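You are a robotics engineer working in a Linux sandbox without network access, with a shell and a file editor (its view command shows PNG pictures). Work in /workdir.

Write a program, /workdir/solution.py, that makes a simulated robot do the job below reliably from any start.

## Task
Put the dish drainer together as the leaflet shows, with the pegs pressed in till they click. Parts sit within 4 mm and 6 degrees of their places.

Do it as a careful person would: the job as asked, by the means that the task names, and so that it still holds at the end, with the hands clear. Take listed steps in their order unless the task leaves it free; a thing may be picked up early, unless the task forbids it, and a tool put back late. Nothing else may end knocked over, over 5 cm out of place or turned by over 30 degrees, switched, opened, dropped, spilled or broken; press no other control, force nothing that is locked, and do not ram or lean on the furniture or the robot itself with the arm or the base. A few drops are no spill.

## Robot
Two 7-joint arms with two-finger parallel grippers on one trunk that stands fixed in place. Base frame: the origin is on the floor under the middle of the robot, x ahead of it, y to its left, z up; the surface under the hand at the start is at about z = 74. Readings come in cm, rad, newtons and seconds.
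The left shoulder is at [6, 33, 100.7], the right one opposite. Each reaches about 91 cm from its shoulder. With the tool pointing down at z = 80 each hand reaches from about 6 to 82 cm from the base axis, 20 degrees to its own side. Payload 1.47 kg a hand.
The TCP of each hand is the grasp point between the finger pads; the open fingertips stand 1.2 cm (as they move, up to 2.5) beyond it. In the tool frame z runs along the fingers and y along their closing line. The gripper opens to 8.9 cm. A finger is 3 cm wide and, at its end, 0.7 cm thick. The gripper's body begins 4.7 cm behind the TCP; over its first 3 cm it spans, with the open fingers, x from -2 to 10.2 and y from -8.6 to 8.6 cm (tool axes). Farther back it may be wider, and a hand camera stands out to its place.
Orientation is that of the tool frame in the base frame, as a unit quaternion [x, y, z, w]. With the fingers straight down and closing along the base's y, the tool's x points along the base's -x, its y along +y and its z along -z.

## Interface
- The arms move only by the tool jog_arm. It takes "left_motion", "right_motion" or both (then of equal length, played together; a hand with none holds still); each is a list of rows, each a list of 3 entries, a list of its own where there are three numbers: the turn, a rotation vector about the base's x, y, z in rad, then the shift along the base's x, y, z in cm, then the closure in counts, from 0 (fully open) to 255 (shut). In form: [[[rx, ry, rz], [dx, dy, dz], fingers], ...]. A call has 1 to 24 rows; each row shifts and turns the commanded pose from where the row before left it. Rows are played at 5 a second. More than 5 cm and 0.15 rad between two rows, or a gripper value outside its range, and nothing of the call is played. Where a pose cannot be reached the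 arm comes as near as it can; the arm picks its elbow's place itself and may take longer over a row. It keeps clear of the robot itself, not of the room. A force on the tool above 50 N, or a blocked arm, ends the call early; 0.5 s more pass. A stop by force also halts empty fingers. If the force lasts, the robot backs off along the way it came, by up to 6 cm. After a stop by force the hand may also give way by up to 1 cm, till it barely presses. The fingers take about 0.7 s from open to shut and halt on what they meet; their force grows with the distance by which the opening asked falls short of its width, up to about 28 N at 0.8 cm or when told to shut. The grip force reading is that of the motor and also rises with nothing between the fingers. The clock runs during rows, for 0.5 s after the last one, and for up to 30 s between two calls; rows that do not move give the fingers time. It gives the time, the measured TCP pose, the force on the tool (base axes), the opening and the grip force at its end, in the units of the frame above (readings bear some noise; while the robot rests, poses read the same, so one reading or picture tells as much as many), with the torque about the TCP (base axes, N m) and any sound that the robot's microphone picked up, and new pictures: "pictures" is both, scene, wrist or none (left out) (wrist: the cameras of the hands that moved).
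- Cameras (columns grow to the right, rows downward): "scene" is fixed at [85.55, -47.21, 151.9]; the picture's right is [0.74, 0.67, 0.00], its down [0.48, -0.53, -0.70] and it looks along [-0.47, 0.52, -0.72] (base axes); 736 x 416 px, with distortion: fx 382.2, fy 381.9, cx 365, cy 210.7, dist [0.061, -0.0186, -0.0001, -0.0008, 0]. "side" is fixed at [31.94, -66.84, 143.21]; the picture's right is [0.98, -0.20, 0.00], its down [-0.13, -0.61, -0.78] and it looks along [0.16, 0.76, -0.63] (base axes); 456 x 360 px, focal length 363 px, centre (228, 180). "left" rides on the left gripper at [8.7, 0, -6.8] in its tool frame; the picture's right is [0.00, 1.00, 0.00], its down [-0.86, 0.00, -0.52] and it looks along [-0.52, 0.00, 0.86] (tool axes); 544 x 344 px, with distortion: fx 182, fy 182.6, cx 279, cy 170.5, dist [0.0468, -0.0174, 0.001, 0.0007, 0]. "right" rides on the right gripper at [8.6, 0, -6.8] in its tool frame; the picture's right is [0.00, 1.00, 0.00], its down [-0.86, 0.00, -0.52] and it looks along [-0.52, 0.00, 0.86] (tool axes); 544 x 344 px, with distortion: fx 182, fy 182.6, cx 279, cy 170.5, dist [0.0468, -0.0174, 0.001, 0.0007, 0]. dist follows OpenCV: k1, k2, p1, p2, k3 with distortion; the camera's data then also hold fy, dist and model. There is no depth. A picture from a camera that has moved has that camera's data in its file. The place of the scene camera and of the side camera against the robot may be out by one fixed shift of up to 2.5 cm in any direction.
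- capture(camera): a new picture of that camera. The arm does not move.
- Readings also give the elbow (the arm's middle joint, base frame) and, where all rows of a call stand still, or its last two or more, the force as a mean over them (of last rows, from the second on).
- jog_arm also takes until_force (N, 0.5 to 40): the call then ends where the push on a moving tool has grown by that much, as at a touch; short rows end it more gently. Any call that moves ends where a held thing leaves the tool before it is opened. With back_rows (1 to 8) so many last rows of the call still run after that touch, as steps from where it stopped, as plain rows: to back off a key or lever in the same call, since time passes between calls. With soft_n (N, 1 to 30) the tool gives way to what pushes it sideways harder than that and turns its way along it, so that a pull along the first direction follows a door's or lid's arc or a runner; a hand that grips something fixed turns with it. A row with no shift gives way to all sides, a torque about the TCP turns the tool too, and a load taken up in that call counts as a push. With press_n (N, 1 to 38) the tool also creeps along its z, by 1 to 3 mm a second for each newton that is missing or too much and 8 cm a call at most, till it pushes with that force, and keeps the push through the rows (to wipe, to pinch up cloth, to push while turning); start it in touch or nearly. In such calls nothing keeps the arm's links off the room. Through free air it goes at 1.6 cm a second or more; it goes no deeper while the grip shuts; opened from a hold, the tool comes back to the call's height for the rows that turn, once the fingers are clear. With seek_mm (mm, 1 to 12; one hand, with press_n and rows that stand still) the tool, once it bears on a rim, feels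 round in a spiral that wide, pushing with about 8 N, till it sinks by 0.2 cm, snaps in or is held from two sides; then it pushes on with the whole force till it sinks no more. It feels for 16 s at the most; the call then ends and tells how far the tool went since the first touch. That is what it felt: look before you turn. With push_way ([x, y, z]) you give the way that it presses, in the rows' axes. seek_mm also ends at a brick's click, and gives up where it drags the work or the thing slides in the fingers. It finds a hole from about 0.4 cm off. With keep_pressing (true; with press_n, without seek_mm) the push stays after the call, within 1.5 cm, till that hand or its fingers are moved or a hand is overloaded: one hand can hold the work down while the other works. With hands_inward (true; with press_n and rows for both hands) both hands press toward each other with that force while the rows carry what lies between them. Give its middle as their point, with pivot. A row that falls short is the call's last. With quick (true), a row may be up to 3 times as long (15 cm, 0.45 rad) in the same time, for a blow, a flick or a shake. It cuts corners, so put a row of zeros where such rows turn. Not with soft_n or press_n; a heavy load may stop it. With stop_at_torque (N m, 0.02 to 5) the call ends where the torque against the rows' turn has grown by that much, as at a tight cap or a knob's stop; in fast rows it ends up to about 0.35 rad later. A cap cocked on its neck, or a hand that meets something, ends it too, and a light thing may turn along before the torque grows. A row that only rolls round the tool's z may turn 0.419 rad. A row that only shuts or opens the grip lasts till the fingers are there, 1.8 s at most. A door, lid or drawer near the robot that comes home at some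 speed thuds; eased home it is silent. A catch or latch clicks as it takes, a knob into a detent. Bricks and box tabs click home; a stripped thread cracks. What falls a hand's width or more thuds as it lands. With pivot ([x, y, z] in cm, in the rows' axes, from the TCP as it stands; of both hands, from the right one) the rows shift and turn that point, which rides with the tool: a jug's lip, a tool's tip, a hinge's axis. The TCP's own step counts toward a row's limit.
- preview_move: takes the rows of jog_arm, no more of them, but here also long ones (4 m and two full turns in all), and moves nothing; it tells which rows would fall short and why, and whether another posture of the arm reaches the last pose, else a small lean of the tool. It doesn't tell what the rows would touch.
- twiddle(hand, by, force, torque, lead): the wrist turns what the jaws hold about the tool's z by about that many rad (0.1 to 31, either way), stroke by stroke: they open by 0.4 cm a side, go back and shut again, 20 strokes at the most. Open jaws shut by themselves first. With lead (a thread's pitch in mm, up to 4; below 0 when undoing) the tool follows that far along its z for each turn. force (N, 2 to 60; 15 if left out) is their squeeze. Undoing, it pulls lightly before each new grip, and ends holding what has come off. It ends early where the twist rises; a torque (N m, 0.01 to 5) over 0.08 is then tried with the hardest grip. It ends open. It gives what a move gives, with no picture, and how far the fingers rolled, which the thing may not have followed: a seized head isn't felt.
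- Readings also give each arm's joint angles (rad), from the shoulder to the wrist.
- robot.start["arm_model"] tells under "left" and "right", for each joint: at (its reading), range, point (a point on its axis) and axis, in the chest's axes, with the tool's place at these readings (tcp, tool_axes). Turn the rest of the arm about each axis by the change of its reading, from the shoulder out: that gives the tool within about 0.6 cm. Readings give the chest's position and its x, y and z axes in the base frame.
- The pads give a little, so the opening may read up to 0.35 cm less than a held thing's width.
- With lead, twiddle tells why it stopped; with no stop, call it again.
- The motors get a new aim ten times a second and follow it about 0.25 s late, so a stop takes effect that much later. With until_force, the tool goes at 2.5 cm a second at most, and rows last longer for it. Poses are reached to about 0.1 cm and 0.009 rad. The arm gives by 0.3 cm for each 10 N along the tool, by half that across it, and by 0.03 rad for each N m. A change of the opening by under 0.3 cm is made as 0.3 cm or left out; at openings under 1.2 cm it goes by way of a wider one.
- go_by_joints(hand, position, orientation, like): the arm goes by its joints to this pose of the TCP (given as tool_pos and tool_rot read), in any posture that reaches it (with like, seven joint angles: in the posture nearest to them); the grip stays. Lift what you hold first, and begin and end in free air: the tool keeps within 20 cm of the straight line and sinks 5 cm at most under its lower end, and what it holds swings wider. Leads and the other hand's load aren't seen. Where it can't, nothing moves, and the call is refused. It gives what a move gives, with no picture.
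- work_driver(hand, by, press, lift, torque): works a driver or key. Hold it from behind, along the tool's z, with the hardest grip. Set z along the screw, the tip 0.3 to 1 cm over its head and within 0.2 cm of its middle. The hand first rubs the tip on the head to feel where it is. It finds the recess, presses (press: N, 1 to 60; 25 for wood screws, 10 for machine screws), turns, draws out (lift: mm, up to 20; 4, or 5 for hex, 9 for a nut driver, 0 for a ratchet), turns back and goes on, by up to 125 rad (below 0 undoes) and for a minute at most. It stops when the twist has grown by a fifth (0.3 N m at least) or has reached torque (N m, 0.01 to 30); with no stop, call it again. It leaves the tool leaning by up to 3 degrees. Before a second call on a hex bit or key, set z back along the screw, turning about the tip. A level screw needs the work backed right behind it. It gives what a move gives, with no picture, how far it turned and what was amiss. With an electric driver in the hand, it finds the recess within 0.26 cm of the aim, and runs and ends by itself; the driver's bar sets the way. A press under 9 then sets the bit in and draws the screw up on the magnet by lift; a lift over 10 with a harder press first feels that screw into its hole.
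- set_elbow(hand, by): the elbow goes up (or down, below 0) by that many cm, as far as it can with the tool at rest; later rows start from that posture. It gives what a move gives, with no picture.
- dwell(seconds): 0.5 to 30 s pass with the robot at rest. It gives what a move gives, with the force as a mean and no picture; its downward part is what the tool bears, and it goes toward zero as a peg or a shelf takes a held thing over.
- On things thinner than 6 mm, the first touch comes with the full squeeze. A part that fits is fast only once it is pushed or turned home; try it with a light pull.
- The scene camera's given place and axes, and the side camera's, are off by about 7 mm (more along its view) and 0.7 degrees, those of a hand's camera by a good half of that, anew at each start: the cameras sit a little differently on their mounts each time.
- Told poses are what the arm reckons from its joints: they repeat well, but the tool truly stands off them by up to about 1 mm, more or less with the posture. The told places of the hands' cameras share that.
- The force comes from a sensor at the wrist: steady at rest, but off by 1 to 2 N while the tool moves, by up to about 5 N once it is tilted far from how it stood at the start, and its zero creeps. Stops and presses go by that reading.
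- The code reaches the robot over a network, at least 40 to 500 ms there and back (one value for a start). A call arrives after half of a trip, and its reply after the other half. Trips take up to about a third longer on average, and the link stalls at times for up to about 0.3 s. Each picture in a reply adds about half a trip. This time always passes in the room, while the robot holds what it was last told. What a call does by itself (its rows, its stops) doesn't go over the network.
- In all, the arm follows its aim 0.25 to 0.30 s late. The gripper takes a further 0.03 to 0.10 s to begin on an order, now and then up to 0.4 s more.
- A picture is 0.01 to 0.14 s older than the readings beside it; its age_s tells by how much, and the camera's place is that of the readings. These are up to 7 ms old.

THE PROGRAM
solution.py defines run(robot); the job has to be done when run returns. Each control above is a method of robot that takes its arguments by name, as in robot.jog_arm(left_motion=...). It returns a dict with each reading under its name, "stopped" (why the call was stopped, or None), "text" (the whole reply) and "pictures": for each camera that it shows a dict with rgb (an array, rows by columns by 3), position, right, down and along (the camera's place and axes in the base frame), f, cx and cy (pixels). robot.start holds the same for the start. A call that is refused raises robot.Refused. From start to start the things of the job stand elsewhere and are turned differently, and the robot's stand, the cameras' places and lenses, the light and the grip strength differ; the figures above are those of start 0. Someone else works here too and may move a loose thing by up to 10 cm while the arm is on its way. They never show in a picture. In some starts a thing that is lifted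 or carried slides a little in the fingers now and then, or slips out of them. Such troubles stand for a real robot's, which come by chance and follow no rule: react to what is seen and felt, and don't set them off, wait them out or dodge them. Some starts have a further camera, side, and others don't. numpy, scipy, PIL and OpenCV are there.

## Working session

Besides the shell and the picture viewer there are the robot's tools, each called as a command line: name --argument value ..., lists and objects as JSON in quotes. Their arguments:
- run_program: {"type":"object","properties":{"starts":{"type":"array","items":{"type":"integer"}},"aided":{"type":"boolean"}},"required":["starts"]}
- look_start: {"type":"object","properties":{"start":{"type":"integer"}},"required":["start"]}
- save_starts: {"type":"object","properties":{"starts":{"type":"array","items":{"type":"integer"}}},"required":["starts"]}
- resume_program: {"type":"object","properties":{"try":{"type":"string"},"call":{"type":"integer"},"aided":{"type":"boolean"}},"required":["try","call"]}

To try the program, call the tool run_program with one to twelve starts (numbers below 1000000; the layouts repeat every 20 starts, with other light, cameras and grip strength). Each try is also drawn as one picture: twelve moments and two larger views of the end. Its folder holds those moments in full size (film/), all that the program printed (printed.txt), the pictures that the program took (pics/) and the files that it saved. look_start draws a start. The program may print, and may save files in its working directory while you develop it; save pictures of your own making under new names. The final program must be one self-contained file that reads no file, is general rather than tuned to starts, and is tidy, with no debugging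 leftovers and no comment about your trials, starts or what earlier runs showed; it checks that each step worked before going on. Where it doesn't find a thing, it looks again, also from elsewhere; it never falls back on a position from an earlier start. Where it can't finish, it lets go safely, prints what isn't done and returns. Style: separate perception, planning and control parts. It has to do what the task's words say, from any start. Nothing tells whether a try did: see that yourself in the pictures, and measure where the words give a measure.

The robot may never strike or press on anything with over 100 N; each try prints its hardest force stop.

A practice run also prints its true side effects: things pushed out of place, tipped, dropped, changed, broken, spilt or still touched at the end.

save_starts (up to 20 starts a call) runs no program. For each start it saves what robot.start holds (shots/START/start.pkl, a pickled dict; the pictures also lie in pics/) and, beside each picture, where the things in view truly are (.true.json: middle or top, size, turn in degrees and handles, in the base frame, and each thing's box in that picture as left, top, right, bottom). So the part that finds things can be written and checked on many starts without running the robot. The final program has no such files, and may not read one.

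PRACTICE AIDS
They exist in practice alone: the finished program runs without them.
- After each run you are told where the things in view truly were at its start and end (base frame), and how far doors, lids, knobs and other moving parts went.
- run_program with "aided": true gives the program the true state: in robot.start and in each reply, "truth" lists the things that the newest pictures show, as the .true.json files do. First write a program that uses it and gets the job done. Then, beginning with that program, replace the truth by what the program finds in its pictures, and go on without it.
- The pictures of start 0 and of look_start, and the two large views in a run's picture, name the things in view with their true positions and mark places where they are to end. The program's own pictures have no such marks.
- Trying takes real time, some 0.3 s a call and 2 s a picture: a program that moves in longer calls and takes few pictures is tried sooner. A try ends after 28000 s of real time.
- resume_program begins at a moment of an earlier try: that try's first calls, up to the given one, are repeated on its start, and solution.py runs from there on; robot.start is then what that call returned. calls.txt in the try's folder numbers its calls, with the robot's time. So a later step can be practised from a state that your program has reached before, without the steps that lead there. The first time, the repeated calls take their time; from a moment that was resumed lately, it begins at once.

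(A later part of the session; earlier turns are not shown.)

```bash
cd /workdir; cat src/c_perception.py
```

```text
# ====================================================================================== perception

WORK_AREA = ((28.0, -55.0), (78.0, 62.0))   # where the base and the boards are sought

# Hues are (ln green/red, ln green/blue).
BASE_HUE, WOOD_HUE = np.array([0.0, 0.05]), np.array([-0.22, 0.42])


def ramp(values, low, high):
    return np.clip((values - low) / (high - low), 0, 1)


@dataclass
class Camera:
    """What has been learnt about a hand's camera."""
    mount: np.ndarray = field(default_factory=lambda: np.eye(4))    # its true pose in the frame of its told pose
    cast: np.ndarray = field(default_factory=lambda: np.zeros(2))   # the hue that it adds
    table: np.ndarray = field(default_factory=lambda: np.zeros(3))  # hue and brightness of the table in its pictures
    calibrated: bool = False


class View:
    """A picture from a hand's camera, with the pose that it was taken from."""

    def __init__(self, picture, tool, opening, camera):
        axes = np.c_[picture["right"], picture["down"], picture["along"]]
        self.told = frame(Rotation.from_matrix(axes).as_matrix(), picture["position"])
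        self.camera = camera
        self.focal = np.array([picture["f"], picture.get("fy", picture["f"])])
        self.centre = np.array([picture["cx"], picture["cy"]])
        self.distortion = picture.get("dist", (0, 0, 0, 0, 0))
        self.rgb = cv2.GaussianBlur(picture["rgb"].astype(np.float32), (0, 0), 0.6)
        self.light = cv2.GaussianBlur(130 * (picture["rgb"] / np.float32(130)) ** 2.2, (0, 0), 0.6)
        self.grey = np.log(self.rgb.mean(axis=2) + 8)
        red, green, blue = np.moveaxis(np.log(self.rgb + 4), -1, 0)
        self.hue = np.stack([green - red, green - blue], -1)
        self.tool = tool
        self.free = np.pad(np.ones(np.array(self.grey.shape) - 4, np.uint8), 2)     # 1 where the picture is of use
        self.free = self.without_hand(tool, gripper_boxes(opening)[:17]).free
        self.shades = {}

    @property
    def eye(self):
        return (self.told @ self.camera.mount)[:3, 3]

    def moved(self, change):
        view = copy.copy(self)
        view.told = change @ self.told
        return view

    def without_solids(self, solids):
        """The view with some convex things, given by their corners, left out."""
        view, covered = copy.copy(self), np.zeros_like(self.free)
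        for corners in solids:
            if carry(inv(self.told), corners)[:, 2].max() > 0:
                cv2.fillConvexPoly(covered, cv2.convexHull(np.clip(self.project(corners), -3000, 3000).astype(np.int32)), 1)
        view.free = self.free * (1 - cv2.dilate(covered, np.ones((5, 5), np.uint8)))
        return view

    def without_hand(self, tool, boxes):
        return self.without_solids([carry(tool, grid(*box.T)) for box in boxes])

    def without(self, points):
        """The view with the things at these points left out."""
        view = copy.copy(self)
        view.free = self.free.copy()
        for (u, v), scale in zip(np.clip(self.project(points), -3000, 3000), self.scale(points)):
            cv2.circle(view.free, (round(u), round(v)), math.ceil(min(0.33 * scale, 12)), 0, -1)
        return view

    def shade(self, name):
        key = (name, *self.camera.cast, *self.camera.table)
        if key not in self.shades:
            self.shades[key] = self.likeness(name)
        return self.shades[key]

    def likeness(self, name):
        """How much each pixel looks like the named stuff, from 0 to 1."""
        hue = self.hue - self.camera.cast
        from_table = norm(cv2.GaussianBlur(self.hue, (0, 0), 1.0) - self.camera.table[:2], axis=2)
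        lighter = self.grey - self.camera.table[2]
        neutral = ramp(norm(hue - BASE_HUE, axis=2), 0.22, 0.15) * ramp(from_table, 0.04, 0.09)
        return {"green": lambda: ramp(hue[..., 0] + 0.5 * hue[..., 1], 0.22, 0.42) * ramp(hue[..., 1], 0.25, 0.45),
                "wood": lambda: ramp(norm(hue - WOOD_HUE, axis=2), 0.36, 0.2) * ramp(hue[..., 0], 0.0, -0.12) * ramp(lighter, -0.7, -0.4),
                "table": lambda: ramp(from_table, 0.1, 0.05) * ramp(abs(lighter), 0.7, 0.5),
                "base": lambda: neutral * ramp(abs(lighter + 0.15), 0.65, 0.5),
                "metal": lambda: ramp(hue[..., 0], -0.16, -0.08) * ramp(from_table, 0.04, 0.09) * ramp(hue[..., 1], 0.45, 0.3),
                "paper": lambda: neutral * ramp(lighter, 0.2, 0.35),
                "chrome": lambda: ramp(self.whiter(7), 0.08, 0.3) * ramp(hue[..., 0], -0.2, -0.12),
                "cream": lambda: ramp(self.whiter(61), 0.2, 0.4) * ramp(hue[..., 0], -0.2, -0.12)}[name]().astype(np.float32)

    def whiter(self, width):
        """By how much things narrower than `width` pixels are whiter than what surrounds them."""
        return cv2.morphologyEx(np.log(self.rgb.min(axis=2) + 15), cv2.MORPH_TOPHAT, cv2.getStructuringElement(cv2.MORPH_ELLIPSE, (width, width)))

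    def scale(self, points):
        """Pixels to the cm at the points."""
        return self.focal[0] / np.maximum(carry(inv(self.told @ self.camera.mount), points)[:, 2], 1.0)

    def project(self, points, mount=None):
        local = carry(inv(self.told @ (self.camera.mount if mount is None else mount)), points)
        x, y = np.moveaxis(local[..., :2] / np.maximum(local[..., 2:], 0.3), -1, 0)
        k1, k2, p1, p2, k3 = self.distortion
        r = np.minimum(x * x + y * y, 3.6)
        gain = 1 + r * (k1 + r * (k2 + r * k3))
        bent = np.stack([x * gain + 2 * p1 * x * y + p2 * (r + 2 * x * x), y * gain + p1 * (r + 2 * y * y) + 2 * p2 * x * y], -1)
        return bent * self.focal + self.centre

    @staticmethod
    def sample(image, pixels):
        if image.ndim == 3:
            return np.stack([View.sample(layer, pixels) for layer in np.moveaxis(image, -1, 0)], -1)
        return ndimage.map_coordinates(image, np.moveaxis(pixels, -1, 0)[::-1], order=1, mode="nearest", output=np.float32)

    def shows(self, points, cloud=None, margin=0.5):
        """Which points lie in the picture, hidden neither by the hand nor by a cloud of surface points."""
        seen = self.sample(self.free, self.project(points)) > 0.99
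        if cloud is not None and len(cloud) and seen.any():
            rays, others = points[seen] - self.eye, cloud - self.eye
            lengths = norm(rays, axis=1)[:, None]
            along = (rays / lengths) @ others.T
            across = (others ** 2).sum(axis=1) - along ** 2
            seen[seen] = ~((across < margin ** 2) & (along > 0) & (along < lengths - 0.3)).any(axis=1)
        return seen


def peaks(rows):
    """Where each row of values has its maximum, between the samples; nan for a maximum at an end."""
    k = rows.argmax(axis=1)
    inner = np.clip(k, 1, rows.shape[1] - 2)
    before, at, after = (rows[np.arange(len(rows)), inner + d] for d in (-1, 0, 1))
    return np.where(k == inner, k + 0.5 * (before - after) / np.minimum(before - 2 * at + after, -1e-9), np.nan)


def square_to(vectors):
    return unit(vectors[:, ::-1] * (1, -1))


# ------------------------------------------------------------------------ fitting a model to pictures

@dataclass
class Marks:
    """Points of a model that were looked for in one view. Each is to lie on a line of the picture."""
    view: View
    points: np.ndarray          # in the model's frame
    pixels: np.ndarray          # a pixel on the line; nan where none was found
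    normals: np.ndarray         # across the line
    noise: float                # in pixels

    def __post_init__(self):
        found = np.isfinite(self.pixels[:, 0])
        self.sought = len(found)
        self.points, self.pixels, self.normals = self.points[found], self.pixels[found], self.normals[found]

    def errors(self, pose, mount=None):
        return ((self.view.project(carry(pose, self.points), mount) - self.pixels) * self.normals).sum(axis=1)


@dataclass
class Fit:
    pose: np.ndarray
    sought: int
    matched: int
    doubt: np.ndarray           # standard deviations of the turn and of the shift, in the model's frame

    @property
    def share(self):
        return self.matched / max(self.sought, 1)


def solve(misfit, state, spread):
    """Robust least squares, with `spread` as the deviations from zero that are to be expected of the state."""
    for _ in range(6):
        errors = misfit(state)
        slopes = np.stack([(misfit(state + 1e-4 * step) - errors) / 1e-4 for step in np.eye(len(state))], axis=1)
        weights = 1 / (1 + (errors / max(1.0, 1.5 * np.median(abs(errors)) if len(errors) else 0)) ** 2)
        normal = slopes.T @ (slopes * weights[:, None]) + np.diag(spread ** -2.0)
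        state = state - np.linalg.solve(normal, slopes.T @ (weights * errors) + state / spread ** 2)
    return state, np.sqrt(np.diag(inv(normal)))


def adjust(pose, sight, spread, reaches):
    """Moves a model till it matches the pictures. `sight(pose, reach)` gives the Marks found within `reach` cm."""
    state = np.zeros(6)
    for reach in reaches:
        marks = sight(pose @ nudge(state), reach)
        state, doubt = solve(lambda x: np.concatenate([m.errors(pose @ nudge(x)) / m.noise for m in marks] + [[]]),
                             state, np.array(spread))
    pose = pose @ nudge(state)
    return Fit(pose, sum(m.sought for m in marks), sum(int((abs(m.errors(pose)) < 1.2).sum()) for m in marks), doubt)


# ---------------------------------------------------------------------------------------- the base

def bore_marks(view, base, bores, reach, cloud=None):
    """The dark bores of the sockets, each as two marks."""
    step, places = 0.06, []
    bores = [k for k, seen in zip(bores, view.shows(carry(base, BORES[bores]), cloud, 0.8)) if seen]
    for k in bores:
        inner, slack = round(1.9 * BORE_RADII[k] / step), round(reach / step)
        ticks = np.arange(-inner - slack, inner + slack + 1) * step
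        offsets = grid(ticks, ticks, (0,)).reshape(len(ticks), len(ticks), 3)
        patch = view.sample(view.grey, view.project(carry(base, BORES[k] + offsets)))
        radius = norm(offsets, axis=2)[slack:-slack, slack:-slack]
        bright, disc = np.clip((radius - BORE_RADII[k]) / 0.25 + 0.5, 0, 1), radius <= inner * step
        match = cv2.matchTemplate(patch, ((bright - bright[disc].mean()) * disc / disc.sum()).astype(np.float32), cv2.TM_CCORR)
        i, j = np.unravel_index(match.argmax(), match.shape)
        window = patch[i:i + len(disc), j:j + len(disc)][disc]
        clear = match[i, j] > 0.02 and np.corrcoef(window, bright[disc])[0, 1] > 0.7
        places.append(BORES[k] + np.r_[peaks(np.stack([match[:, j], match[i]])) - slack, 0] * (step if clear else np.nan))
    pixels = view.project(carry(base, np.reshape(places, (-1, 3))))
    return Marks(view, np.repeat(BORES[bores], 2, axis=0), np.repeat(pixels, 2, axis=0), np.tile(np.eye(2), (len(bores), 1)), 0.4)


def level_profiles(view, image, pose, lines, ticks):
    """Profiles of an image across the level lines of a model, and the lines' normals in the picture."""
    points, out = lines[:, 0], lines[:, 1]
    along = np.cross(UP, out)
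    samples = points[:, None, None] + ticks[:, None, None] * out[:, None, None] + span(-0.4, 0.4, 0.2)[:, None] * along[:, None, None]
    tangents = view.project(carry(pose, points + 0.1 * along)) - view.project(carry(pose, points))
    return view.sample(image, view.project(carry(pose, samples))).mean(axis=2), square_to(tangents)


def rim_marks(view, base, reach, cloud=None):
    """The light top faces of the rim and of the collar."""
    step, side = 0.04, 8
    lines = BASE_LINES[view.shows(carry(base, BASE_LINES[:, 0]), cloud, 0.7)]
    slack = round(reach / step)
    profiles, normals = level_profiles(view, view.grey, base, lines, np.arange(-slack - side, slack + side + 1) * step)
    rise, fall = profiles[:, side:-side] - profiles[:, :-2 * side], profiles[:, side:-side] - profiles[:, 2 * side:]
    ridge = np.minimum(rise, fall) + 0.25 * (rise + fall)
    offsets = np.where(np.minimum(rise, fall).max(axis=1) > 0.03, (peaks(ridge) - slack) * step, np.nan)
    return Marks(view, lines[:, 0], view.project(carry(base, lines[:, 0] + offsets[:, None] * lines[:, 1])), normals, 1.5)


def fit_base(views, base, bores, cloud, load, reaches):
    """Fits the base's pose. `cloud` and `load` (in the tool frame) are points on the things that may hide some of it."""
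    clouds = [cloud if load is None else np.r_[cloud, carry(view.tool, load)] for view in views]

    def sight(pose, reach):
        return ([bore_marks(view, pose, bores, reach, hiding) for view, hiding in zip(views, clouds)]
                + [rim_marks(view, pose, reach, hiding) for view, hiding in zip(views, clouds)])

    return adjust(base, sight, (0.002, 0.002, 0.05, 1.0, 1.0, 0.08), reaches)


def calibrate(views, base):
    """Learns a camera's mount and colour cast from views of the empty base. Gives the base's pose, or None."""
    spread = np.array([0.01, 0.01, 0.01, 0.5, 0.5, 1.0, 0.002, 0.002, 0.1, 2.0, 2.0, 0.3])
    state, camera = np.zeros(12), views[0].camera
    camera.mount = np.eye(4)

    def misfit(x):
        return np.concatenate([m.errors(base @ nudge(x[6:]), nudge(x[:6])) / m.noise for m in marks])

    for reach in (1.0, 0.6, 0.3):
        marks = [bore_marks(view, base @ nudge(state[6:]), range(len(BORES)), reach) for view in views]
        state, doubt = solve(misfit, state, spread)
        camera.mount = nudge(state[:6])
    if (abs(misfit(state)) < 2).sum() < 80:
        return None
    dbg('calib', len(misfit(state)) // 2, np.median(abs(misfit(state))) * 0.4, state, doubt[:6], doubt[11])  #DBG
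    base = base @ nudge(state[6:])
    floor = carry(base, grid(span(-13, 5, 1), (1.5, 3.0, 4.5), (BASE_FLOOR,)))
    camera.cast = np.median(np.concatenate([view.sample(view.hue, view.project(floor[view.shows(floor)])) for view in views]), axis=0) - BASE_HUE
    camera.calibrated = True
    return base


# ------------------------------------------------------------------------------ the boards and parts

STEP = 0.5      # pixels between the samples of a profile


def profiles_across(view, image, pixels, normals, ticks):
    """An image's values along the normals, averaged a little along the line."""
    along = normals[:, ::-1] * (1, -1)
    samples = pixels[:, None, None] + ticks[:, None, None] * normals[:, None, None] + np.array([-1.0, 0, 1])[:, None] * along[:, None, None]
    return view.sample(image, samples).mean(axis=2)


def edge_marks(view, pose, points, normals, reach, shade, noise):
    """Where the picture has an edge near each point, with the named shade (or anything) on its inner side."""
    places = carry(pose, points)
    pixels, reaches = view.project(places), np.maximum(reach * view.scale(places), 1.5)[:, None]
    side, slack = 4, math.ceil(reaches.max(initial=1) / STEP) + 1
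    ticks = np.arange(-slack - side, slack + side + 1) * STEP
    colours, light = (profiles_across(view, image, pixels, normals, ticks) for image in (view.rgb, view.light))
< truncated lines 289-433 >
...eturn expected
    wide = spread * (10 if rolls else 1, 10, 1, 10, 1, 10)

    def fits_from(changes):
        return [fit_part([own, *others], kind, held @ pivot @ change @ inv(pivot), pivot, wide, reaches, cloud)
                for change in changes for reaches in ((1.3, 0.8, 0.5, 0.3, 0.2), (0.4, 0.3, 0.2))]

    fits = fits_from([shift(x, 0, z) for x, z in ((0, 0), (1, 0), (-1, 0), (0, 1), (0, -1))])
    if max(fit.share for fit in fits) < 0.7:
        fits += fits_from([turn("y", pitch) for pitch in (12, -12, 24, -24)] + [turn("x", roll) for roll in range(-70, 71, 10) if rolls])
    best = max(fits, key=lambda fit: fit.matched * fit.share)
    unmoved = fit_part([own, *others], kind, expected.pose, pivot, spread / 3, (0.2,), cloud)
    dbg_fits(held, kind, expected, unmoved, best)  #DBG
    clearly_better = best.share > max(0.55, unmoved.share + 0.13) and best.matched > unmoved.matched + 4
    return best if clearly_better and offset_between(kind, best.pose, expected.pose) > 0.2 else expected


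# ----------------------------------------------------------------------------- searching the table

class Survey:
    """What some views show over an area of the table, as level maps, in which to search for shapes."""

    def __init__(self, views, table, low, high, step, margin):
        self.views, self.table, self.step, self.margin = views, table, step, math.ceil(margin / step)
        self.low = np.array(low, float) - self.margin * step
        self.shape = tuple(np.ceil((np.array(high) - low) / step).astype(int) + 2 * self.margin + 1)
        self.cells = self.low + step * np.moveaxis(np.indices(self.shape), 0, -1)
        self.maps = {}

    def level(self, shade, height):
        """From -1 to 1: how much the views agree on the shade there. A green thing has to show in all of them."""
        if (shade, height) not in self.maps:
            points = np.dstack([self.cells, np.full(self.shape, self.table + height)])
            pixels = [view.project(points) for view in self.views]
            seen = np.array([view.sample(view.free, at) > 0.99 for view, at in zip(self.views, pixels)])
            values = np.array([view.sample(view.shade(shade), at) for view, at in zip(self.views, pixels)])
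            count = seen.sum(axis=0)
            mean = (values * seen).sum(axis=0) / np.maximum(count, 1)
            if shade == "green":
                mean = np.where(count > 1, 0.3 * mean + 0.7 * np.where(seen, values, 1).min(axis=0), 0)
            self.maps[shade, height] = np.where(count > 0, 2 * mean - 1, 0).astype(np.float32)
        return self.maps[shade, height]

    def search(self, probes, yaws, count=1, apart=5.0):
        """The best (score, pose) for a shape given as (shade, points, weight); the poses' z is the table's."""
        size = np.array(self.shape) - 2 * self.margin
        scores = np.zeros((len(yaws), *size), np.float32)
        for (shade, points, weight), (score, yaw) in itertools.product(probes, zip(scores, yaws)):
            for i, j, k in np.rint(carry(turn("z", yaw), points) / self.step).astype(int) + (self.margin, self.margin, 0):
                score += weight / len(points) * self.level(shade, k * self.step)[i:i + size[0], j:j + size[1]]
        cells, found = self.cells[self.margin:-self.margin, self.margin:-self.margin], []
        for _ in range(count):
            k, i, j = np.unravel_index(scores.argmax(), scores.shape)
            found.append((float(scores[k, i, j]), upright(*cells[i, j], self.table, yaws[k])))
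            scores[:, norm(cells - cells[i, j], axis=2) < apart] = -9
        return found


def learn_table(views, table):
    """Sets the camera's table colour: the commonest one in the work area."""
    points = grid(span(WORK_AREA[0][0], WORK_AREA[1][0], 1), span(WORK_AREA[0][1], WORK_AREA[1][1], 1), (table,))
    colours = np.concatenate([view.sample(cv2.blur(np.dstack([view.hue, view.grey]), (3, 3)), view.project(points[view.shows(points)]))
                              for view in views])
    counts, edges = np.histogramdd(colours[:, :2], bins=60, range=[(-0.6, 0.6)] * 2)
    peak = np.unravel_index(ndimage.gaussian_filter(counts, 1.0).argmax(), counts.shape)
    commonest = np.array([edge[k] + 0.01 for edge, k in zip(edges, peak)])
    views[0].camera.table = np.median(colours[norm(colours[:, :2] - commonest, axis=1) < 0.05], axis=0)


def rectangle_probes(shade, half, height):
    def band(offset, z):
        return rectangle_marks((0, 0), np.add(half, offset), z, 0.5, 2.0)[:, 0]

    inside = np.r_[band(-1.0, height), band(-3.5, height), band(-7.0, height)]
    return [(shade, inside, 1.0), (shade, band(1.5, height), -0.5), ("table", band(1.5, height), 0.3)]


def find_rectangles(survey, shade, half, height, count):
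    found = survey.search(rectangle_probes(shade, half, height), range(-90, 90, 3), count, apart=18)
    dbg('rect', shade, [(round(score, 2), pose[:2, 3], round(yaw_of(pose))) for score, pose in found])  #DBG
    return [pose for score, pose in found if score > 0.75]


def find_leaflet(views, table):
    """The pose of the leaflet's foot, or None."""
    def rows(lengths, across):
        return np.array([(0.59 * s, y, 0.81 * s) for s in lengths for y in across])

    probes = [("paper", rows((1.2, 3.7, 7.4, 12.3), span(-20, 20, 2)), 1.0), ("paper", rows((1.2, 3.7, 7.4, 12.3), (-23, 23)), -0.3),
              ("paper", grid((-1.5,), span(-20, 20, 2), (0,)), -0.5), ("paper", rows((1.2,), span(-20, 20, 2)), 0.5)]
    (score, pose), = Survey(views, table, (45, -40), (95, 45), 1.0, 25).search(probes, range(-45, 46, 3))
    dbg('leaflet', score, pose[:2, 3], yaw_of(pose))  #DBG
    return pose if score > 0.8 else None


def orient_base(views, pose):
    """The empty base's pose from that of its rectangle: its bores tell which way round it stands."""
    fits = [adjust(pose @ turn("z", angle), lambda at, reach: [bore_marks(view, at, range(len(BORES)), reach) for view in views],
                   (0.002, 0.002, 0.05, 1.0, 1.0, 0.3), (1.5, 1.0, 0.6)) for angle in (0, 180)]
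    dbg('orient', [(fit.matched, fit.sought) for fit in fits])  #DBG
    return max(fits, key=lambda fit: fit.matched).pose


def presence(views, kind, pose):
    """From 0 to 1: how clearly the views show the part standing in its holder at `pose`."""
    if kind not in HOOPS:
        fit = fit_part(views, kind, pose, np.eye(4), (0.01, 0.01, 0.001, 0.08, 0.08, 0.03), (0.4, 0.25), above=3.0)
        return fit.share * (fit.matched > 15)
    bar = carry(pose, kind.pieces[0][kind.pieces[0][:, 2] > kind.size[2] - 0.6])
    values = np.concatenate([view.sample(view.shade("metal"), view.project(bar[view.shows(bar)])) for view in views])
    return values.sum() / max(len(values), 15)


def parts_in_holders(views, board, kinds, holders):
    """The parts that stand in the given holders of a board."""
    parts = []
    for holder in holders:
        guesses = [(kind, board @ holder @ turn(axis, lean), 0.1 * bool(lean)) for kind in kinds
                   for axis, lean in (("x", 0), ("x", 4), ("x", -4), ("y", 4), ("y", -4))[:5 if kind is PEG else 3]]
        evidence = [presence(views, kind, pose) - doubt for kind, pose, doubt in guesses]
        dbg(' holder', [kind.name for kind in kinds], np.array(evidence))  #DBG
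        if max(evidence) > 0.5:
            parts.append(Part(*guesses[np.argmax(evidence)][:2], in_holder=True))
    return parts


def find_free(views, world, kind, centre, radius):
    """The cup or the spout where it stands within `radius` of `centre`: a Fit, or None."""
    half = np.array(kind.size[:2]) / 2 if kind is CUP else np.array([2.7, 1.7])
    heights = (2.0, 4.0, 6.0, 8.0) if kind is CUP else (1.0, 2.0)

    def band(offset):
        return np.concatenate([rectangle_marks((0, 0), half + offset, z, 0.3, 1.2)[:, 0] for z in heights])

    survey = Survey(views, world.table, centre - radius, centre + radius, 0.5, 9)
    known = [part for part in world.parts if part.kind is not kind]
    cloud, fits = world.obstacles([part for part in world.parts if part not in known]), []
    for score, pose in survey.search([("green", band(-0.5), 1.0), ("green", band(1.3), -0.7)], range(0, 180, 10), 6, apart=3):
        taken = any(norm(carry(part.pose, part.kind.middle)[:2] - pose[:2, 3]) < part.kind.size[1] / 2 + 1.2 for part in known)
        if score > 0.2 and not taken and len(fits) < 4:
            pose[2, 3] = world.floor(pose[None, :3, 3])[0]
            fits += [fit_free(views, world, kind, pose @ turn("z", angle), cloud, (1.6, 1.2, 0.8, 0.5, 0.3))
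                     for angle in ((0,) if kind is CUP else (0, 180))]
            dbg(' free', kind.name, round(score, 2), pose[:2, 3], [(f.matched, f.sought, round(tilt_of(f.pose))) for f in fits[-2:]])  #DBG
    fits = [fit for fit in fits if fit.share > 0.5 and fit.matched > 40]
    return max(fits, key=lambda fit: fit.share, default=None)


class Volume:
    """From 0 to 1, how much some views agree on a shade, throughout the space over a piece of the table."""
    STEP = 0.3

    def __init__(self, views, world, shade, centre, radius):
        self.low = np.r_[centre[:2] - radius, world.table - 0.6]
        shape = np.ceil(np.array([2 * radius, 2 * radius, PARTS_HEIGHT + 2]) / self.STEP).astype(int)
        self.cells = (self.low + self.STEP * np.moveaxis(np.indices(shape), 0, -1)).reshape(-1, 3)
        votes, voters = np.zeros((2, len(self.cells)))
        for view in views:
            u, v = np.clip(np.rint(view.project(self.cells)), 0, np.array(view.free.shape[::-1]) - 1).astype(int).T
            votes += (view.shade(shade) * view.free)[v, u]
            voters += view.free[v, u]
        barred = self.cells[:, 2] < world.floor(self.cells) - 0.2
        if world.leaflet is not None:
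            x, y, z = carry(inv(world.leaflet), self.cells).T
            barred |= (x > 0.73 * z) & (abs(y) < 22)
        self.barred = np.pad(barred.reshape(shape)[1:-1, 1:-1, 1:-1], 1, constant_values=True)
        self.values = (((votes + 0.3) / (voters + 0.8)) ** 2).reshape(shape).astype(np.float32) * ~self.barred

    def mean(self, values, matrices, origins, points):
        """The mean of the values at some points, for each of many poses."""
        places = (matrices @ points.T.astype(np.float32) + (origins - self.low).astype(np.float32)[:, :, None]) / self.STEP + 0.5
        i, j, k = (np.clip(places[:, axis].astype(np.int32), 0, size - 1) for axis, size in enumerate(values.shape))
        return values[i, j, k].mean(axis=1)

    def search(self, kind, count):
        """Distinct poses in which the part fills the shade best, found by random trial and improvement."""
        random = np.random.default_rng(0)
        core = kind.core - kind.middle
        halo = grid(*(span(low - 1.2, high + 1.2, 0.4) for low, high in zip(core.min(axis=0), core.max(axis=0))))
        halo = halo[abs(distances(halo, core) - 1.05) < 0.15]
        if kind is CUP:
            halo = halo[np.any(abs(halo) > np.array(kind.size) / 2, axis=1)]
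        odds = self.values.ravel().astype(float) ** 4
        matrices = Rotation.random(120000, random).as_matrix().astype(np.float32)
        origins = (self.cells[random.choice(len(odds), len(matrices), p=odds / odds.sum())]
                   - np.einsum("nij,nj->ni", matrices, random.choice(core, len(matrices))))
        for blur, keep, probes in ((0.7, 2000, 24), (0.4, 400, 48), (0.15, 120, 160)):
            values = ndimage.gaussian_filter(self.values, blur / self.STEP)
            allowed = np.where(self.barred, -1, values)
            inside, outside = (points[np.linspace(0, len(points) - 1, probes).astype(int)] for points in (core, halo))

            def worth(*poses):
                return self.mean(allowed, *poses, inside) - self.mean(values, *poses, outside)

            best = np.argsort(-worth(matrices, origins))[:keep]
            matrices, origins = matrices[best], origins[best]
            scores = worth(matrices, origins)
            for _ in range(60):
                swings, steps = random.normal(size=(2, keep, 3)) * blur * random.uniform(0.1, 1.2, (keep, 1))
                tried = Rotation.from_rotvec(swings / 4).as_matrix().astype(np.float32) @ matrices, origins + steps
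                new = worth(*tried)
                better = new > scores
                matrices[better], origins[better], scores[better] = tried[0][better], tried[1][better], new[better]
        found = []
        for k in np.argsort(-scores):
            pose = frame(Rotation.from_matrix(matrices[k]).as_matrix(), origins[k]) @ shift(*-kind.middle)
            if all(distances(carry(pose, kind.core), carry(other, kind.core)).max() > 0.9 for other in found):
                found.append(pose)
        return found[:count]


def upended(kind, pose):
    return pose @ shift(z=kind.size[2]) @ turn("x", 180)


def mouth_contrast(views, pose, cloud):
    """How much darker than its rim the cup's top is: above 0 if the mouth is there, below if it isn't, 0 if unseen."""
    top, contrasts = pose @ shift(z=CUP.size[2]), []
    rim = carry(top, rectangle_marks((0, 0), (4.33, 2.63), 0, 0.6, 0.4)[:, 0])
    inside = carry(top, grid(span(-3.75, 3.75, 0.4), span(-2.05, 2.05, 0.4), (0,)))
    for view in views:
        seen = [points[view.shows(points, cloud)] for points in (rim, inside)]
        if unit(carry(inv(top), view.eye))[2] > 0.2 and len(seen[0]) > 0.3 * len(rim) and len(seen[1]) > 0.4 * len(inside):
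            light, dark = (np.percentile(view.sample(view.grey, view.project(points)), 25) for points in seen)
            contrasts.append(light - dark - 0.3)
    return np.median(contrasts) if contrasts else 0.0


def find_anyhow(views, world, kind, centre, radius):
    """The best Fit for a part that lies in whatever attitude within `radius` of `centre`."""
    leaflet = [] if world.leaflet is None else carry(world.leaflet, LEAFLET_TILES)
    views = [view.without(world.lookalikes(kind)).without_solids(leaflet) for view in views]
    poses = Volume(views, world, kind.shade, centre, radius).search(kind, 6)
    if kind in (PEG, SPOUT):
        poses += [upended(kind, pose) for pose in poses[:3]]
    fits = [fit_free(views, world, kind, pose, world.obstacles(), (0.7, 0.4, 0.25)) for pose in poses]
    if kind is CUP and max(fit.share for fit in fits) < 0.7:       # a box fills much the same space whichever side is up
        poses = [pose @ shift(*kind.middle) @ turn(axis, 90) @ shift(*-kind.middle) for pose in poses[:3] for axis in "xyz"]
        fits += [fit_free(views, world, kind, pose, world.obstacles(), (2.5, 2.0, 1.2, 0.7, 0.4, 0.25)) for pose in poses]
    best = max(fits, key=lambda fit: fit.share * min(fit.matched, 120))
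    if kind is CUP:
        best.pose = max(best.pose, upended(kind, best.pose), key=lambda pose: mouth_contrast(views, pose, world.obstacles()))
    dbg(' anyhow', kind.name, [(f.matched, f.sought) for f in fits], brief(kind, best.pose))  #DBG
    return best
```

```bash
cd /workdir; sed -n 285,436p src/c_perception.py
```

```text
    pixels, reaches = view.project(places), np.maximum(reach * view.scale(places), 1.5)[:, None]
    side, slack = 4, math.ceil(reaches.max(initial=1) / STEP) + 1
    ticks = np.arange(-slack - side, slack + side + 1) * STEP
    colours, light = (profiles_across(view, image, pixels, normals, ticks) for image in (view.rgb, view.light))
    worth, change = (norm(rows[:, side + 2:2 - side] - rows[:, side - 2:-2 - side], axis=2) for rows in (colours, light))
    worth /= 20 + colours[:, side:-side].mean(axis=2)
    if shade:
        inside = profiles_across(view, view.shade(shade), pixels, normals, ticks)
        worth *= ramp(inside[:, :-2 * side] - inside[:, 2 * side:], 0.1, 0.6)
    worth = np.minimum(worth, 0.3 + 0.1 * worth) * ramp(abs(ticks[side:-side]) / reaches, 3.0, 0) * (abs(ticks[side:-side]) <= reaches)
    near = abs(np.arange(worth.shape[1]) - worth.argmax(axis=1)[:, None]) <= 3
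    offsets = np.where(worth.max(axis=1) > 0.04, (peaks(change * near) - slack) * STEP, np.nan)
    return Marks(view, points, pixels + offsets[:, None] * normals, normals, noise)


def fit_board(views, board, cloud=None):
    def sight(pose, reach):
        marks = []
        for view in views:
            points, out = np.moveaxis(BOARD_EDGES[view.shows(carry(pose, BOARD_EDGES[:, 0]), cloud)], 1, 0)
            facing = ((carry(inv(pose), view.eye) - points) * out).sum(axis=1) > 0
            points = points - facing[:, None] * BOARD_TOP * UP
            pixels = view.project(carry(pose, points))
            normals = square_to(view.project(carry(pose, points + 0.1 * np.cross(UP, out))) - pixels)
            normals *= np.sign(((view.project(carry(pose, points + 0.1 * out)) - pixels) * normals).sum(axis=1))[:, None]
            marks.append(edge_marks(view, pose, points, normals, reach, "wood", 1.0))
        return marks

    return adjust(board, sight, (0.002, 0.002, 0.1, 2.0, 2.0, 0.05), (1.6, 0.8, 0.4))


def outline(view, kind, pose):
    """Points of a solid part that lie on its outline in the picture, and the outline's outward normals."""
    hulls, points, normals = [], [], []
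    for piece in kind.pieces:
        pixels = view.project(carry(pose, piece))
        order = cv2.convexHull(pixels.astype(np.float32), returnPoints=False)[:, 0]
        corners, sides = pixels[order], pixels[np.roll(order, -1)] - pixels[order]
        outward = square_to(sides)
        outward *= np.sign(((corners - corners.mean(axis=0)) * outward).sum())
        ends = np.cumsum(norm(sides, axis=1))
        stations = np.linspace(0, ends[-1], int(np.clip(ends[-1] / 2.5, 8, 80)), endpoint=False)
        k = np.searchsorted(ends, stations)
        back = ((ends[k] - stations) / np.maximum(norm(sides[k], axis=1), 1e-9))[:, None]
        hulls.append((corners, outward))
        points.append(back * piece[order[k]] + (1 - back) * piece[np.roll(order, -1)[k]])
        normals.append(outward[k])
    points, normals = np.concatenate(points), np.concatenate(normals)
    outer = np.ones(len(points), bool)
    for beyond, (corners, outward) in itertools.product((0.7, 2.0), hulls):
        probes = view.project(carry(pose, points)) + beyond * normals
        outer &= (((probes[:, None] - corners) * outward).sum(axis=2) > 0).any(axis=1)
    return points[outer], normals[outer]


def wire_marks(view, kind, pose, reach, cloud, above):
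    """A chrome wire shows as a strip, as wide as the wire, in which the picture is restless and has the colour of metal."""
    wire = kind.pieces[0]
    keep = view.shows(carry(pose, wire), cloud, 0.6) & (wire[:, 2] > above)
    tangents = np.gradient(view.project(carry(pose, wire)), axis=0)
    scale = view.scale(carry(pose, wire))
    keep &= norm(tangents, axis=1) > 0.1 * scale
    points, normals, scale = wire[keep], square_to(tangents[keep]), scale[keep, None]
    pixels, half, reaches = view.project(carry(pose, points)), WIRE_RADIUS * scale, np.maximum(reach * scale, 1.5)
    slack = math.ceil(reaches.max(initial=1) / STEP) + 1
    side = math.ceil((half.max(initial=1) + 4) / STEP)
    ticks = np.arange(-slack - side, slack + side + 1) * STEP
    colours = profiles_across(view, view.rgb, pixels, normals, ticks)
    change = norm(np.gradient(colours, STEP, axis=1), axis=2) / (20 + colours.mean(axis=2))
    beyond = abs(np.arange(-side, side + 1) * STEP) - half
    inside, rim, beside = (weights / weights.sum(axis=1, keepdims=True)
                           for weights in (ramp(beyond, 0.5, -0.5), np.exp(-beyond ** 2 / 1.2), np.exp(-(beyond - 2.8) ** 2 / 1.2)))
    cues = ((change / (change + 0.05), rim - beside), (profiles_across(view, view.shade("metal"), pixels, normals, ticks), 0.15 * (inside - beside)))
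    worth = sum(np.einsum("nok,nk->no", np.lib.stride_tricks.sliding_window_view(rows, 2 * side + 1, axis=1), weights) for rows, weights in cues)
    worth *= view.sample(view.free, pixels[:, None] + ticks[side:-side, None] * normals[:, None])
    offsets = abs(ticks[side:-side])
    best = (worth * ramp(offsets / reaches, 4.0, 0) * (offsets <= reaches)).argmax(axis=1)
    near = abs(np.arange(worth.shape[1]) - best[:, None]) <= 2
    found = np.where(worth[np.arange(len(best)), best] > 0.1, (peaks(np.where(near, worth, 0)) - slack) * STEP, np.nan)
    return Marks(view, points, pixels + found[:, None] * normals, normals, 1.0)


def part_marks(view, kind, pose, reach, cloud=None, above=-1.0):
    """Marks on a part, leaving out its foot up to the height `above`."""
    if kind in HOOPS:
        return wire_marks(view, kind, pose, reach, cloud, max(above, 0.1))
    points, normals = outline(view, kind, pose)
    seen = view.shows(carry(pose, points), cloud, 0.4) & (points[:, 2] > above)
    return edge_marks(view, pose, points[seen], normals[seen], reach, None if kind is DIVIDER else "green", 1.0)


def fit_part(views, kind, pose, pivot, spread, reaches, cloud=None, above=-1.0):
    """Fits a part's pose. `spread` is how far it may turn about, and shift along, the axes of the frame `pivot` in it."""
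    def sight(pivot_pose, reach):
        marks = [part_marks(view, kind, pivot_pose @ inv(pivot), reach, cloud, above) for view in views]
        for mark in marks:
            mark.points = carry(inv(pivot), mark.points)
        return marks

    fit = adjust(pose @ pivot, sight, spread, reaches)
    fit.pose = fit.pose @ inv(pivot)
    if kind is PEG:     # its spin doesn't show, so that stays as it was
        fit.pose = fit.pose @ turn("z", -yaw_of(inv(pose) @ fit.pose))
    return fit


def likelier(expected, *others):
    """The fit near the expected pose, unless another one is clearly better."""
    best = max(others, key=lambda fit: fit.matched * fit.share)
    return best if best.matched * best.share > 1.4 * expected.matched * expected.share + 3 else expected


def fit_upright(views, kind, pose, cloud):
    """Fits a part that stands in its holder or its seat, where it can lean, and slide along a slot."""
    above = {PEG: 1.7, DIVIDER: 3.0}.get(kind, kind.size[2] - 2.6 if kind in HOOPS else 0.2)
    spread = np.array((0.015, 0.015, 0.001, 0.08, 0.08, 0.03) if kind is PEG else (0.015, 0.003, 0.006, 0.08, 0.08, 0.03))
    wide = spread * ((5, 5, 1, 1, 1, 1) if kind is PEG else (5, 1, 1, 8, 1, 1))
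    return likelier(fit_part(views, kind, pose, np.eye(4), spread, (0.5, 0.25), cloud, above),
                    fit_part(views, kind, pose, np.eye(4), wide, (1.3, 0.9, 0.5, 0.25), cloud, above))


def fit_free(views, world, kind, pose, cloud, reaches=(1.2, 0.6, 0.3)):
    """Fits a part that rests freely, in whatever attitude."""
    pivot = shift(*kind.middle)
    fit = fit_part(views, kind, pose, pivot, (0.1, 0.1, 0.2, 0.8, 0.8, 0.5), reaches, cloud)
    floor = world.floor(carry(fit.pose, kind.cloud[kind.cloud[:, 2] == 0] * 0.9))
    if kind in (CUP, SPOUT) and tilt_of(fit.pose) < 4 and abs(fit.pose[2, 3] - floor.max()) < 0.5:
        x, y, _ = carry(fit.pose, kind.middle)
        flat = fit_part(views, kind, upright(x, y, floor.max(), yaw_of(fit.pose)), pivot, (0.001, 0.001, 0.1, 0.5, 0.5, 0.01), (0.3, 0.2), cloud)
        if flat.share > 0.85 * fit.share:
            return flat
    return fit


def offset_between(kind, a, b):
    """The farthest that any point of a part lies apart in two poses."""
    return distances(carry(a, kind.core), carry(b, kind.core)).max() if kind is PEG else norm(carry(a, kind.core) - carry(b, kind.core), axis=1).max()


def fit_in_hand(own, others, kind, held, pivot, cloud):
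    """Fits a part's pose in the tool frame, in which the views are given too.

    The hand's own view tells small errors best. A slide between the pads shows only from the side, in the other views.
    """
    rolls = kind in HOOPS
    spread = np.array((0.012 if rolls else 0.003, 0.012, 0.003, 0.06, 0.05, 0.05))
    expected = fit_part([own], kind, held, pivot, spread, (0.25, 0.2), cloud)
    if not others and expected.share > 0.5:
        return expected
    wide = spread * (10 if rolls else 1, 10, 1, 10, 1, 10)

    def fits_from(changes):
```

```bash
cd /workdir; sed -n 1,300p src/f_job.py
```

```text
# ========================================================================================= the job

def facing_like(pose, earlier):
    """A rectangle's pose, turned half round if that is more like its earlier one."""
    return pose if earlier is None or angle_between(pose, earlier) < 90 else pose @ turn("z", 180)


class Lookout:
    """Takes the hands' cameras to where they can see, and keeps the world up to date."""
    # For the left hand, and mirrored for the right: the place looked at, the camera's azimuth and its slant.
    OVERVIEWS = [[((50, 33), 0, -10), ((58, 3), 0, -20), ((48, 20), -90, -5)],
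                 [((45, 45), 20, 0), ((48, 8), -45, -10), ((66, 18), 0, -25)]]

    def __init__(self, world, arms):
        self.world, self.arms = world, arms
        self.hints = []             # places where missing parts were last known to be
        self.disagreement = None    # between the working hand's and the watching hand's camera on where the base is

    def park(self, arm):
        if not arm.parked:
            arm.travel(shift(24, 52 * arm.side, self.world.table + 34) @ tool_down(45 * arm.side), Terrain(self.world))
            arm.parked = True

    def go(self, arm, goal):
        """Moves one arm, after the other has made room."""
        self.park(arm.other)
        return arm.travel(goal, Terrain(self.world))

    def tour(self, arm, poses):
        if poses and angle_between(arm.pose, poses[-1]) < angle_between(arm.pose, poses[0]):
            poses = poses[::-1]
        views = []
        for pose in poses:
            self.go(arm, pose)
            views.append(arm.look())
        return views

    def around(self, arm, targets, distance, count, slants=(20,)):
        return self.tour(arm, viewpoints(arm, Terrain(self.world), arm.body, targets, distance, count, slants))

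    def nearest(self, point):
        return min(self.arms.values(), key=lambda arm: norm(arm.shoulder[:2] - point[:2]))

    def missing(self):
        """The kinds of which a part is neither known to be on the table nor in a hand."""
        known = [part.kind for part in self.world.parts] + [arm.load for arm in self.arms.values()]
        kinds = [kind for kind, _ in STEPS]
        return [kind for kind in dict.fromkeys(kinds) if known.count(kind) < kinds.count(kind)]

    def survey(self):
        """Finds the base, the boards, the leaflet and the loose parts anew."""
        world = self.world
        world.unknown = LEAFLET_HEIGHT
        base, boards = self.overview()
        self.hints += [part.centre for part in world.parts if part.seat is None and not part.in_holder]
        world.parts, world.unknown = world.seated(), PARTS_HEIGHT
        world.move_base(facing_like(base, world.base))
        arms = list(self.arms.values())[::-1]
        for arm in arms:
            if not arm.camera.calibrated:
                self.calibrate(arm)
            elif arm is arms[0]:
                tag('rebase')  #DBG
                self.measure_base(arm, self.around(arm, [carry(world.base, (0, 0, 2))], 24, 3), (1.5, 1.0, 0.5, 0.25))
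            for board in boards:
                if self.nearest(board[:3, 3]) is arm:
                    self.inspect_board(arm, board)
        if world.hoop_board is None or world.cup_board is None:
            raise Trouble("the two boards couldn't be told apart")
        world.unknown = 0
        dbg_world(world)  #DBG

    def overview(self):
        """The rough poses of the base and of the boards."""
        world, views = self.world, []
        for spots in self.OVERVIEWS:
            tag('over')  #DBG
            for arm in self.arms.values():
                poses = [looking_at((x, y * arm.side, world.table), 46, azimuth * arm.side, off) for (x, y), azimuth, off in spots]
                views += self.tour(arm, [Terrain(world).hover(pose, arm.body) for pose in poses])
                learn_table([view for view in views if view.camera is arm.camera], world.table)
            survey = Survey(views, world.table, *WORK_AREA, 1.0, 22)
            bases, boards = find_rectangles(survey, "base", BASE_HALF, 2, 1), find_rectangles(survey, "wood", BOARD_HALF, 1, 2)
            world.leaflet = find_leaflet(views, world.table)
            if bases and len(boards) == 2 and world.leaflet is not None:
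                break
        if not bases or len(boards) < 2:
            raise Trouble("the base and the two boards weren't all found")
        return bases[0], boards

    def calibrate(self, arm):
        world, views = self.world, []
        for count in (7, 5):
            tag('calib')  #DBG
            views += self.around(arm, carry(world.base, [(5, 0, 2), (-5, 0, 2)]), 22, count, (20, 45, -8))
            base = calibrate(views, orient_base(views, world.base))
            if base is not None:
                world.move_base(base)
                return
        raise Trouble(f"the {arm.hand} camera couldn't be calibrated on the base")

    def inspect_board(self, arm, board):
        """Measures a board, tells which of the two it is, and finds its parts."""
        world = self.world
        tag('board')  #DBG
        views = self.around(arm, [carry(board, (0, 0, 3))], 32, 5, (15, 25))
        fit = fit_board(views, board)
        dbg('board', fit.matched, fit.sought, fit.pose[:3, 3], yaw_of(fit.pose))  #DBG
        if fit.share < 0.4:
            raise Trouble("a board isn't where it was")
        board = world.flat(fit.pose)
        if world.cup_board is None:
            ways = [pose for pose in (board, board @ turn("z", 180)) if len(parts_in_holders(views, pose, [PEG], PEG_HOLDERS)) > 1]
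        else:
            ways = [facing_like(board, world.cup_board)] if gap(board, world.cup_board) < 15 else []
        if not ways:
            world.hoop_board = board
            world.parts += parts_in_holders(views, board, HOOPS, HOOP_SLOTS)
            return
        world.cup_board = board = ways[0]
        world.parts += parts_in_holders(views, board, [PEG], PEG_HOLDERS) + parts_in_holders(views, board, [DIVIDER], [DIVIDER_SLOT])
        for kind in (CUP, SPOUT):
            fit = find_free(views, world, kind, board[:2, 3], 27) if kind in self.missing() else None
            if fit and (kind is SPOUT or mouth_contrast(views, fit.pose, None) > 0):
                world.parts.append(Part(kind, fit.pose))

    def check_holders(self, views, spot):
        """Finds the parts that have dropped back into the holders near a place."""
        world = self.world
        for kinds, holder in world.empty_holders():
            kinds = [kind for kind in kinds if kind in self.missing()]
            for part in parts_in_holders(views, holder, kinds, [np.eye(4)]) if kinds and norm((holder[:3, 3] - spot)[:2]) < 14 else ():
                fit = fit_upright(views, part.kind, part.pose, world.part_cloud())
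                dbg_part(' in holder', part, fit)  #DBG
                if fit.share > 0.55 and fit.matched > 30:
                    world.parts.append(replace(part, pose=fit.pose))

    def search_near(self, spot, distance=27):
        """Looks about a place on the table for the parts that are missing, however they lie."""
        world = self.world
        spot = np.r_[np.clip(spot[:2], (32, -66), (72, 66)), world.table + 2]
        world.unknown = PARTS_HEIGHT
        tag('search')  #DBG
        views = self.around(self.nearest(spot), [spot], distance, 6, (15, 35))
        self.check_holders(views, spot)
        for kind in sorted(self.missing(), key=lambda kind: -np.prod(kind.size)):
            while kind in self.missing() and len(views) > 2:
                fit = find_anyhow(views, world, kind, spot, 22)
                if fit.share < 0.5:
                    break
                centre = carry(fit.pose, kind.middle)
                tag('close')  #DBG
                close = self.around(self.nearest(centre), [centre], 20, 6, (45, 20))
                fit = find_anyhow(close + views * (len(close) < 4), world, kind, centre, 10)
                if fit.share < (0.62 if kind.shade == "green" else 0.72) or fit.matched < 60:
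                    break
                world.add_found(kind, fit.pose)
        world.unknown = 0

    def search(self, needed):
        """Looks for missing parts at the hinted places; then over the table, piece by piece, till none of the needed kind is missing."""
        start = (self.hints or [self.world.base[:3, 3]])[-1]
        while self.hints and self.missing():
            self.search_near(self.hints.pop())
        self.hints = []
        for spot in sorted(grid((38, 60), range(-60, 61, 24)), key=lambda spot: norm(spot - start[:2])):
            if needed in self.missing():
                self.search_near(spot, 30 if abs(spot[1]) < 50 else 38)

    def measure_part(self, part, views):
        """Updates a loose part's pose from close views."""
        world, kind = self.world, part.kind
        if part.seat is not None:
            return
        if part.in_holder:
            fit = fit_upright(views, kind, part.pose, world.part_cloud([part]))
        else:
            views = [view.without(world.lookalikes(kind, [part])) for view in views]
            fit = fit_free(views, world, kind, part.pose, world.obstacles([part]), (0.6, 0.3) if part.astray else (1.2, 0.6, 0.3))
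        dbg_part(' part', part, fit)  #DBG
        latest = part_marks(views[-1], part.kind, fit.pose, 0.25, world.obstacles([part]), -1 if part.astray else part.kind.size[2] - 3)  #DBG
        dbg('   latest', (abs(latest.errors(fit.pose)) < 1.2).sum(), latest.sought)  #DBG
        if fit.share < 0.45 or fit.matched < 12:
            raise Trouble(f"the {kind.name} isn't where it was")
        part.pose = world.rested(kind, fit.pose) if part.astray else fit.pose

    def fit_base(self, arm, views, reaches=(1.0, 0.5, 0.25)):
        """The base's Fit in some views, in which the arm's load may be in the way."""
        world, load = self.world, arm.load and carry(arm.held, arm.load.cloud)
        return fit_base(views, world.base, world.free_bores(), world.part_cloud(), load, reaches)

    def measure_base(self, arm, views, reaches=(1.0, 0.5, 0.25)):
        world, fit = self.world, self.fit_base(arm, views, reaches)
        dbg(' base', D['tag'], fit.matched, fit.sought, (inv(world.base) @ fit.pose)[:3, 3], round(yaw_of(inv(world.base) @ fit.pose), 2), fit.doubt[2:], dbg_base(fit.pose))  #DBG
        if fit.share < 0.45 or fit.matched < 15:
            raise Trouble("the base isn't where it was")
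        world.move_base(fit.pose)

    def post_watcher(self, arm):
        """Brings the other hand's camera to where it sees the arm's load from the side, if there is such a place."""
        terrain, self.disagreement = Terrain(self.world), None
        pose = watching(arm.other, terrain, arm, carry(arm.pose @ arm.held, arm.load.middle))
        dbg(' watcher', None if pose is None else (pose[:3, 3], round(180 - tilt_of(pose))))  #DBG
        if pose is not None:
            arm.other.travel(pose, terrain)

    def side_views(self, arm):
        """What the other hand's camera sees of the arm's work, if it is watching. It also notices if the base has been pushed."""
        world = self.world
        if arm.other.parked:
            return []
        view = arm.other.look().without_hand(arm.pose, gripper_boxes(arm.opening))
        view.tool = arm.pose
        if self.disagreement is not None:
            view = view.moved(self.disagreement)
        fit = self.fit_base(arm, [view])
        dbg('  side base', fit.matched, fit.sought, (inv(world.base) @ fit.pose)[:3, 3], dbg_base(fit.pose))  #DBG
        if fit.share > 0.5 and fit.matched > 30:
            if self.disagreement is None:
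                self.disagreement = world.base @ inv(fit.pose)
                return [view.moved(self.disagreement)]
            if norm(carry(fit.pose, BORES) - carry(world.base, BORES), axis=1).max() > 0.15:
                world.move_base(fit.pose)
        return [view]

    def measure_load(self, arm, own, others=()):
        """Updates how the part sits in the hand."""
        world, kind, into_tool = self.world, arm.load, inv(arm.pose)
        others = [view.without(world.lookalikes(kind)).moved(into_tool) for view in others]
        fit = fit_in_hand(own.moved(into_tool), others, kind, arm.held, arm.hold.pivot(kind), carry(into_tool, world.obstacles()))
        dbg_held(arm, fit)  #DBG
        arm.hold = replace(arm.hold, tool_in_part=inv(fit.pose))

    def measure_offered(self, giver, views):
        """The pose of the giver's load as the other hand's camera sees it."""
        kind, pose = giver.load, giver.pose @ giver.held
        views = [view.without_hand(giver.pose, gripper_boxes(giver.opening)) for view in views]
        pivot = giver.hold.pivot(kind)
        fits = [fit_part(views, kind, pose, pivot, (0.02, 0.02, 0.02, 0.2, 0.2, 0.2), (0.5, 0.3, 0.2))]
        if fits[0].share < 0.75:
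            changes = [np.eye(4), turn("y", 15), turn("y", -15)] + [turn("x", roll) for roll in range(-80, 81, 10) if kind in HOOPS]
            fits += [fit_part(views, kind, pose @ pivot @ change @ inv(pivot), pivot, (0.15, 0.15, 0.03, 0.7, 0.2, 0.7), (1.3, 0.8, 0.5, 0.3, 0.2))
                     for change in changes]
        fit = max(fits, key=lambda fit: fit.matched * fit.share)
        dbg(' offered', len(views), fit.matched, fit.sought, len(fits), offset_between(kind, fit.pose, pose), brief(kind, fit.pose))  #DBG
        if fit.share < 0.45 or fit.matched < 20:
            raise Trouble(f"the {kind.name} can't be made out in the {giver.hand} hand")
        giver.hold = replace(giver.hold, tool_in_part=inv(fit.pose) @ giver.pose)
        return fit.pose

    def standing(self, part, views):
        """A fitted part's pose if the views show it in its seat, else None."""
        kind, world = part.kind, self.world
        views = [view.without(world.lookalikes(kind, [part])) for view in views] if kind in HOOPS else views
        above = {PEG: 1.7, DIVIDER: 8.3, SPOUT: -1}.get(kind, 2.0)
        lean = 0.03 if kind in (*HOOPS, SPOUT) else 0.01
        fit = fit_part(views, kind, part.pose, shift(z=1), (lean, lean, 0.01, 0.1, 0.1, 0.15), (0.6, 0.3, 0.2), world.obstacles([part]), above)
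        dbg_part(' stands ' + kind.name, part, fit)  #DBG
        offset = carry(fit.pose, kind.middle) - part.centre
        return fit.pose if fit.share > 0.55 and fit.matched > 15 and norm(offset[:2]) < 0.5 and offset[2] < 0.4 else None

    def confirm(self, arm, part, views):
        """A fitted part's pose as the views show it, or else a look from all round. If it isn't in its seat, it counts as lost."""
        pose = self.standing(part, views)
        if pose is None:
            tag('again')  #DBG
            pose = self.standing(part, self.around(arm, [part.centre], 20, 4, (20, 40)))
        if pose is None:
            self.world.parts.remove(part)
            raise Slip(f"the {part.kind.name} isn't in its seat", part.centre)
        return pose

    def inspect_drainer(self):
        """Checks that all the fitted parts are still in their seats."""
        world = self.world
        arm = self.nearest(world.base[:3, 3])
        tag('end')  #DBG
        views = self.around(arm, carry(world.base, [(7, 0, 5), (-5, 0, 5)]), 26, 6, (20, 40))
        self.measure_base(arm, views)
        for part in world.seated():
            self.confirm(self.nearest(part.centre), part, views)


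class Job:
    """Fits the parts one by one, checking each, and looks again when something goes wrong."""
    MOST_SETBACKS, MOST_ACTIONS = 8, 80     # for one step
    INNER_PECKS = ring(0.15, 0, 8)[[0, 4, 2, 6, 1, 5, 3, 7], :2]
    OUTER_PECKS = ring(0.28, 0, 8)[:, :2]

    def __init__(self, robot):
        self.link = Link(robot)
        self.arms = {hand: Arm(self.link, hand) for hand in ("left", "right")}
        self.world = World()
        self.planner = Planner(self.world, self.arms)
        self.lookout = Lookout(self.world, self.arms)
        self.surveyed = False

    def run(self):
        world, planner = self.world, self.planner
```

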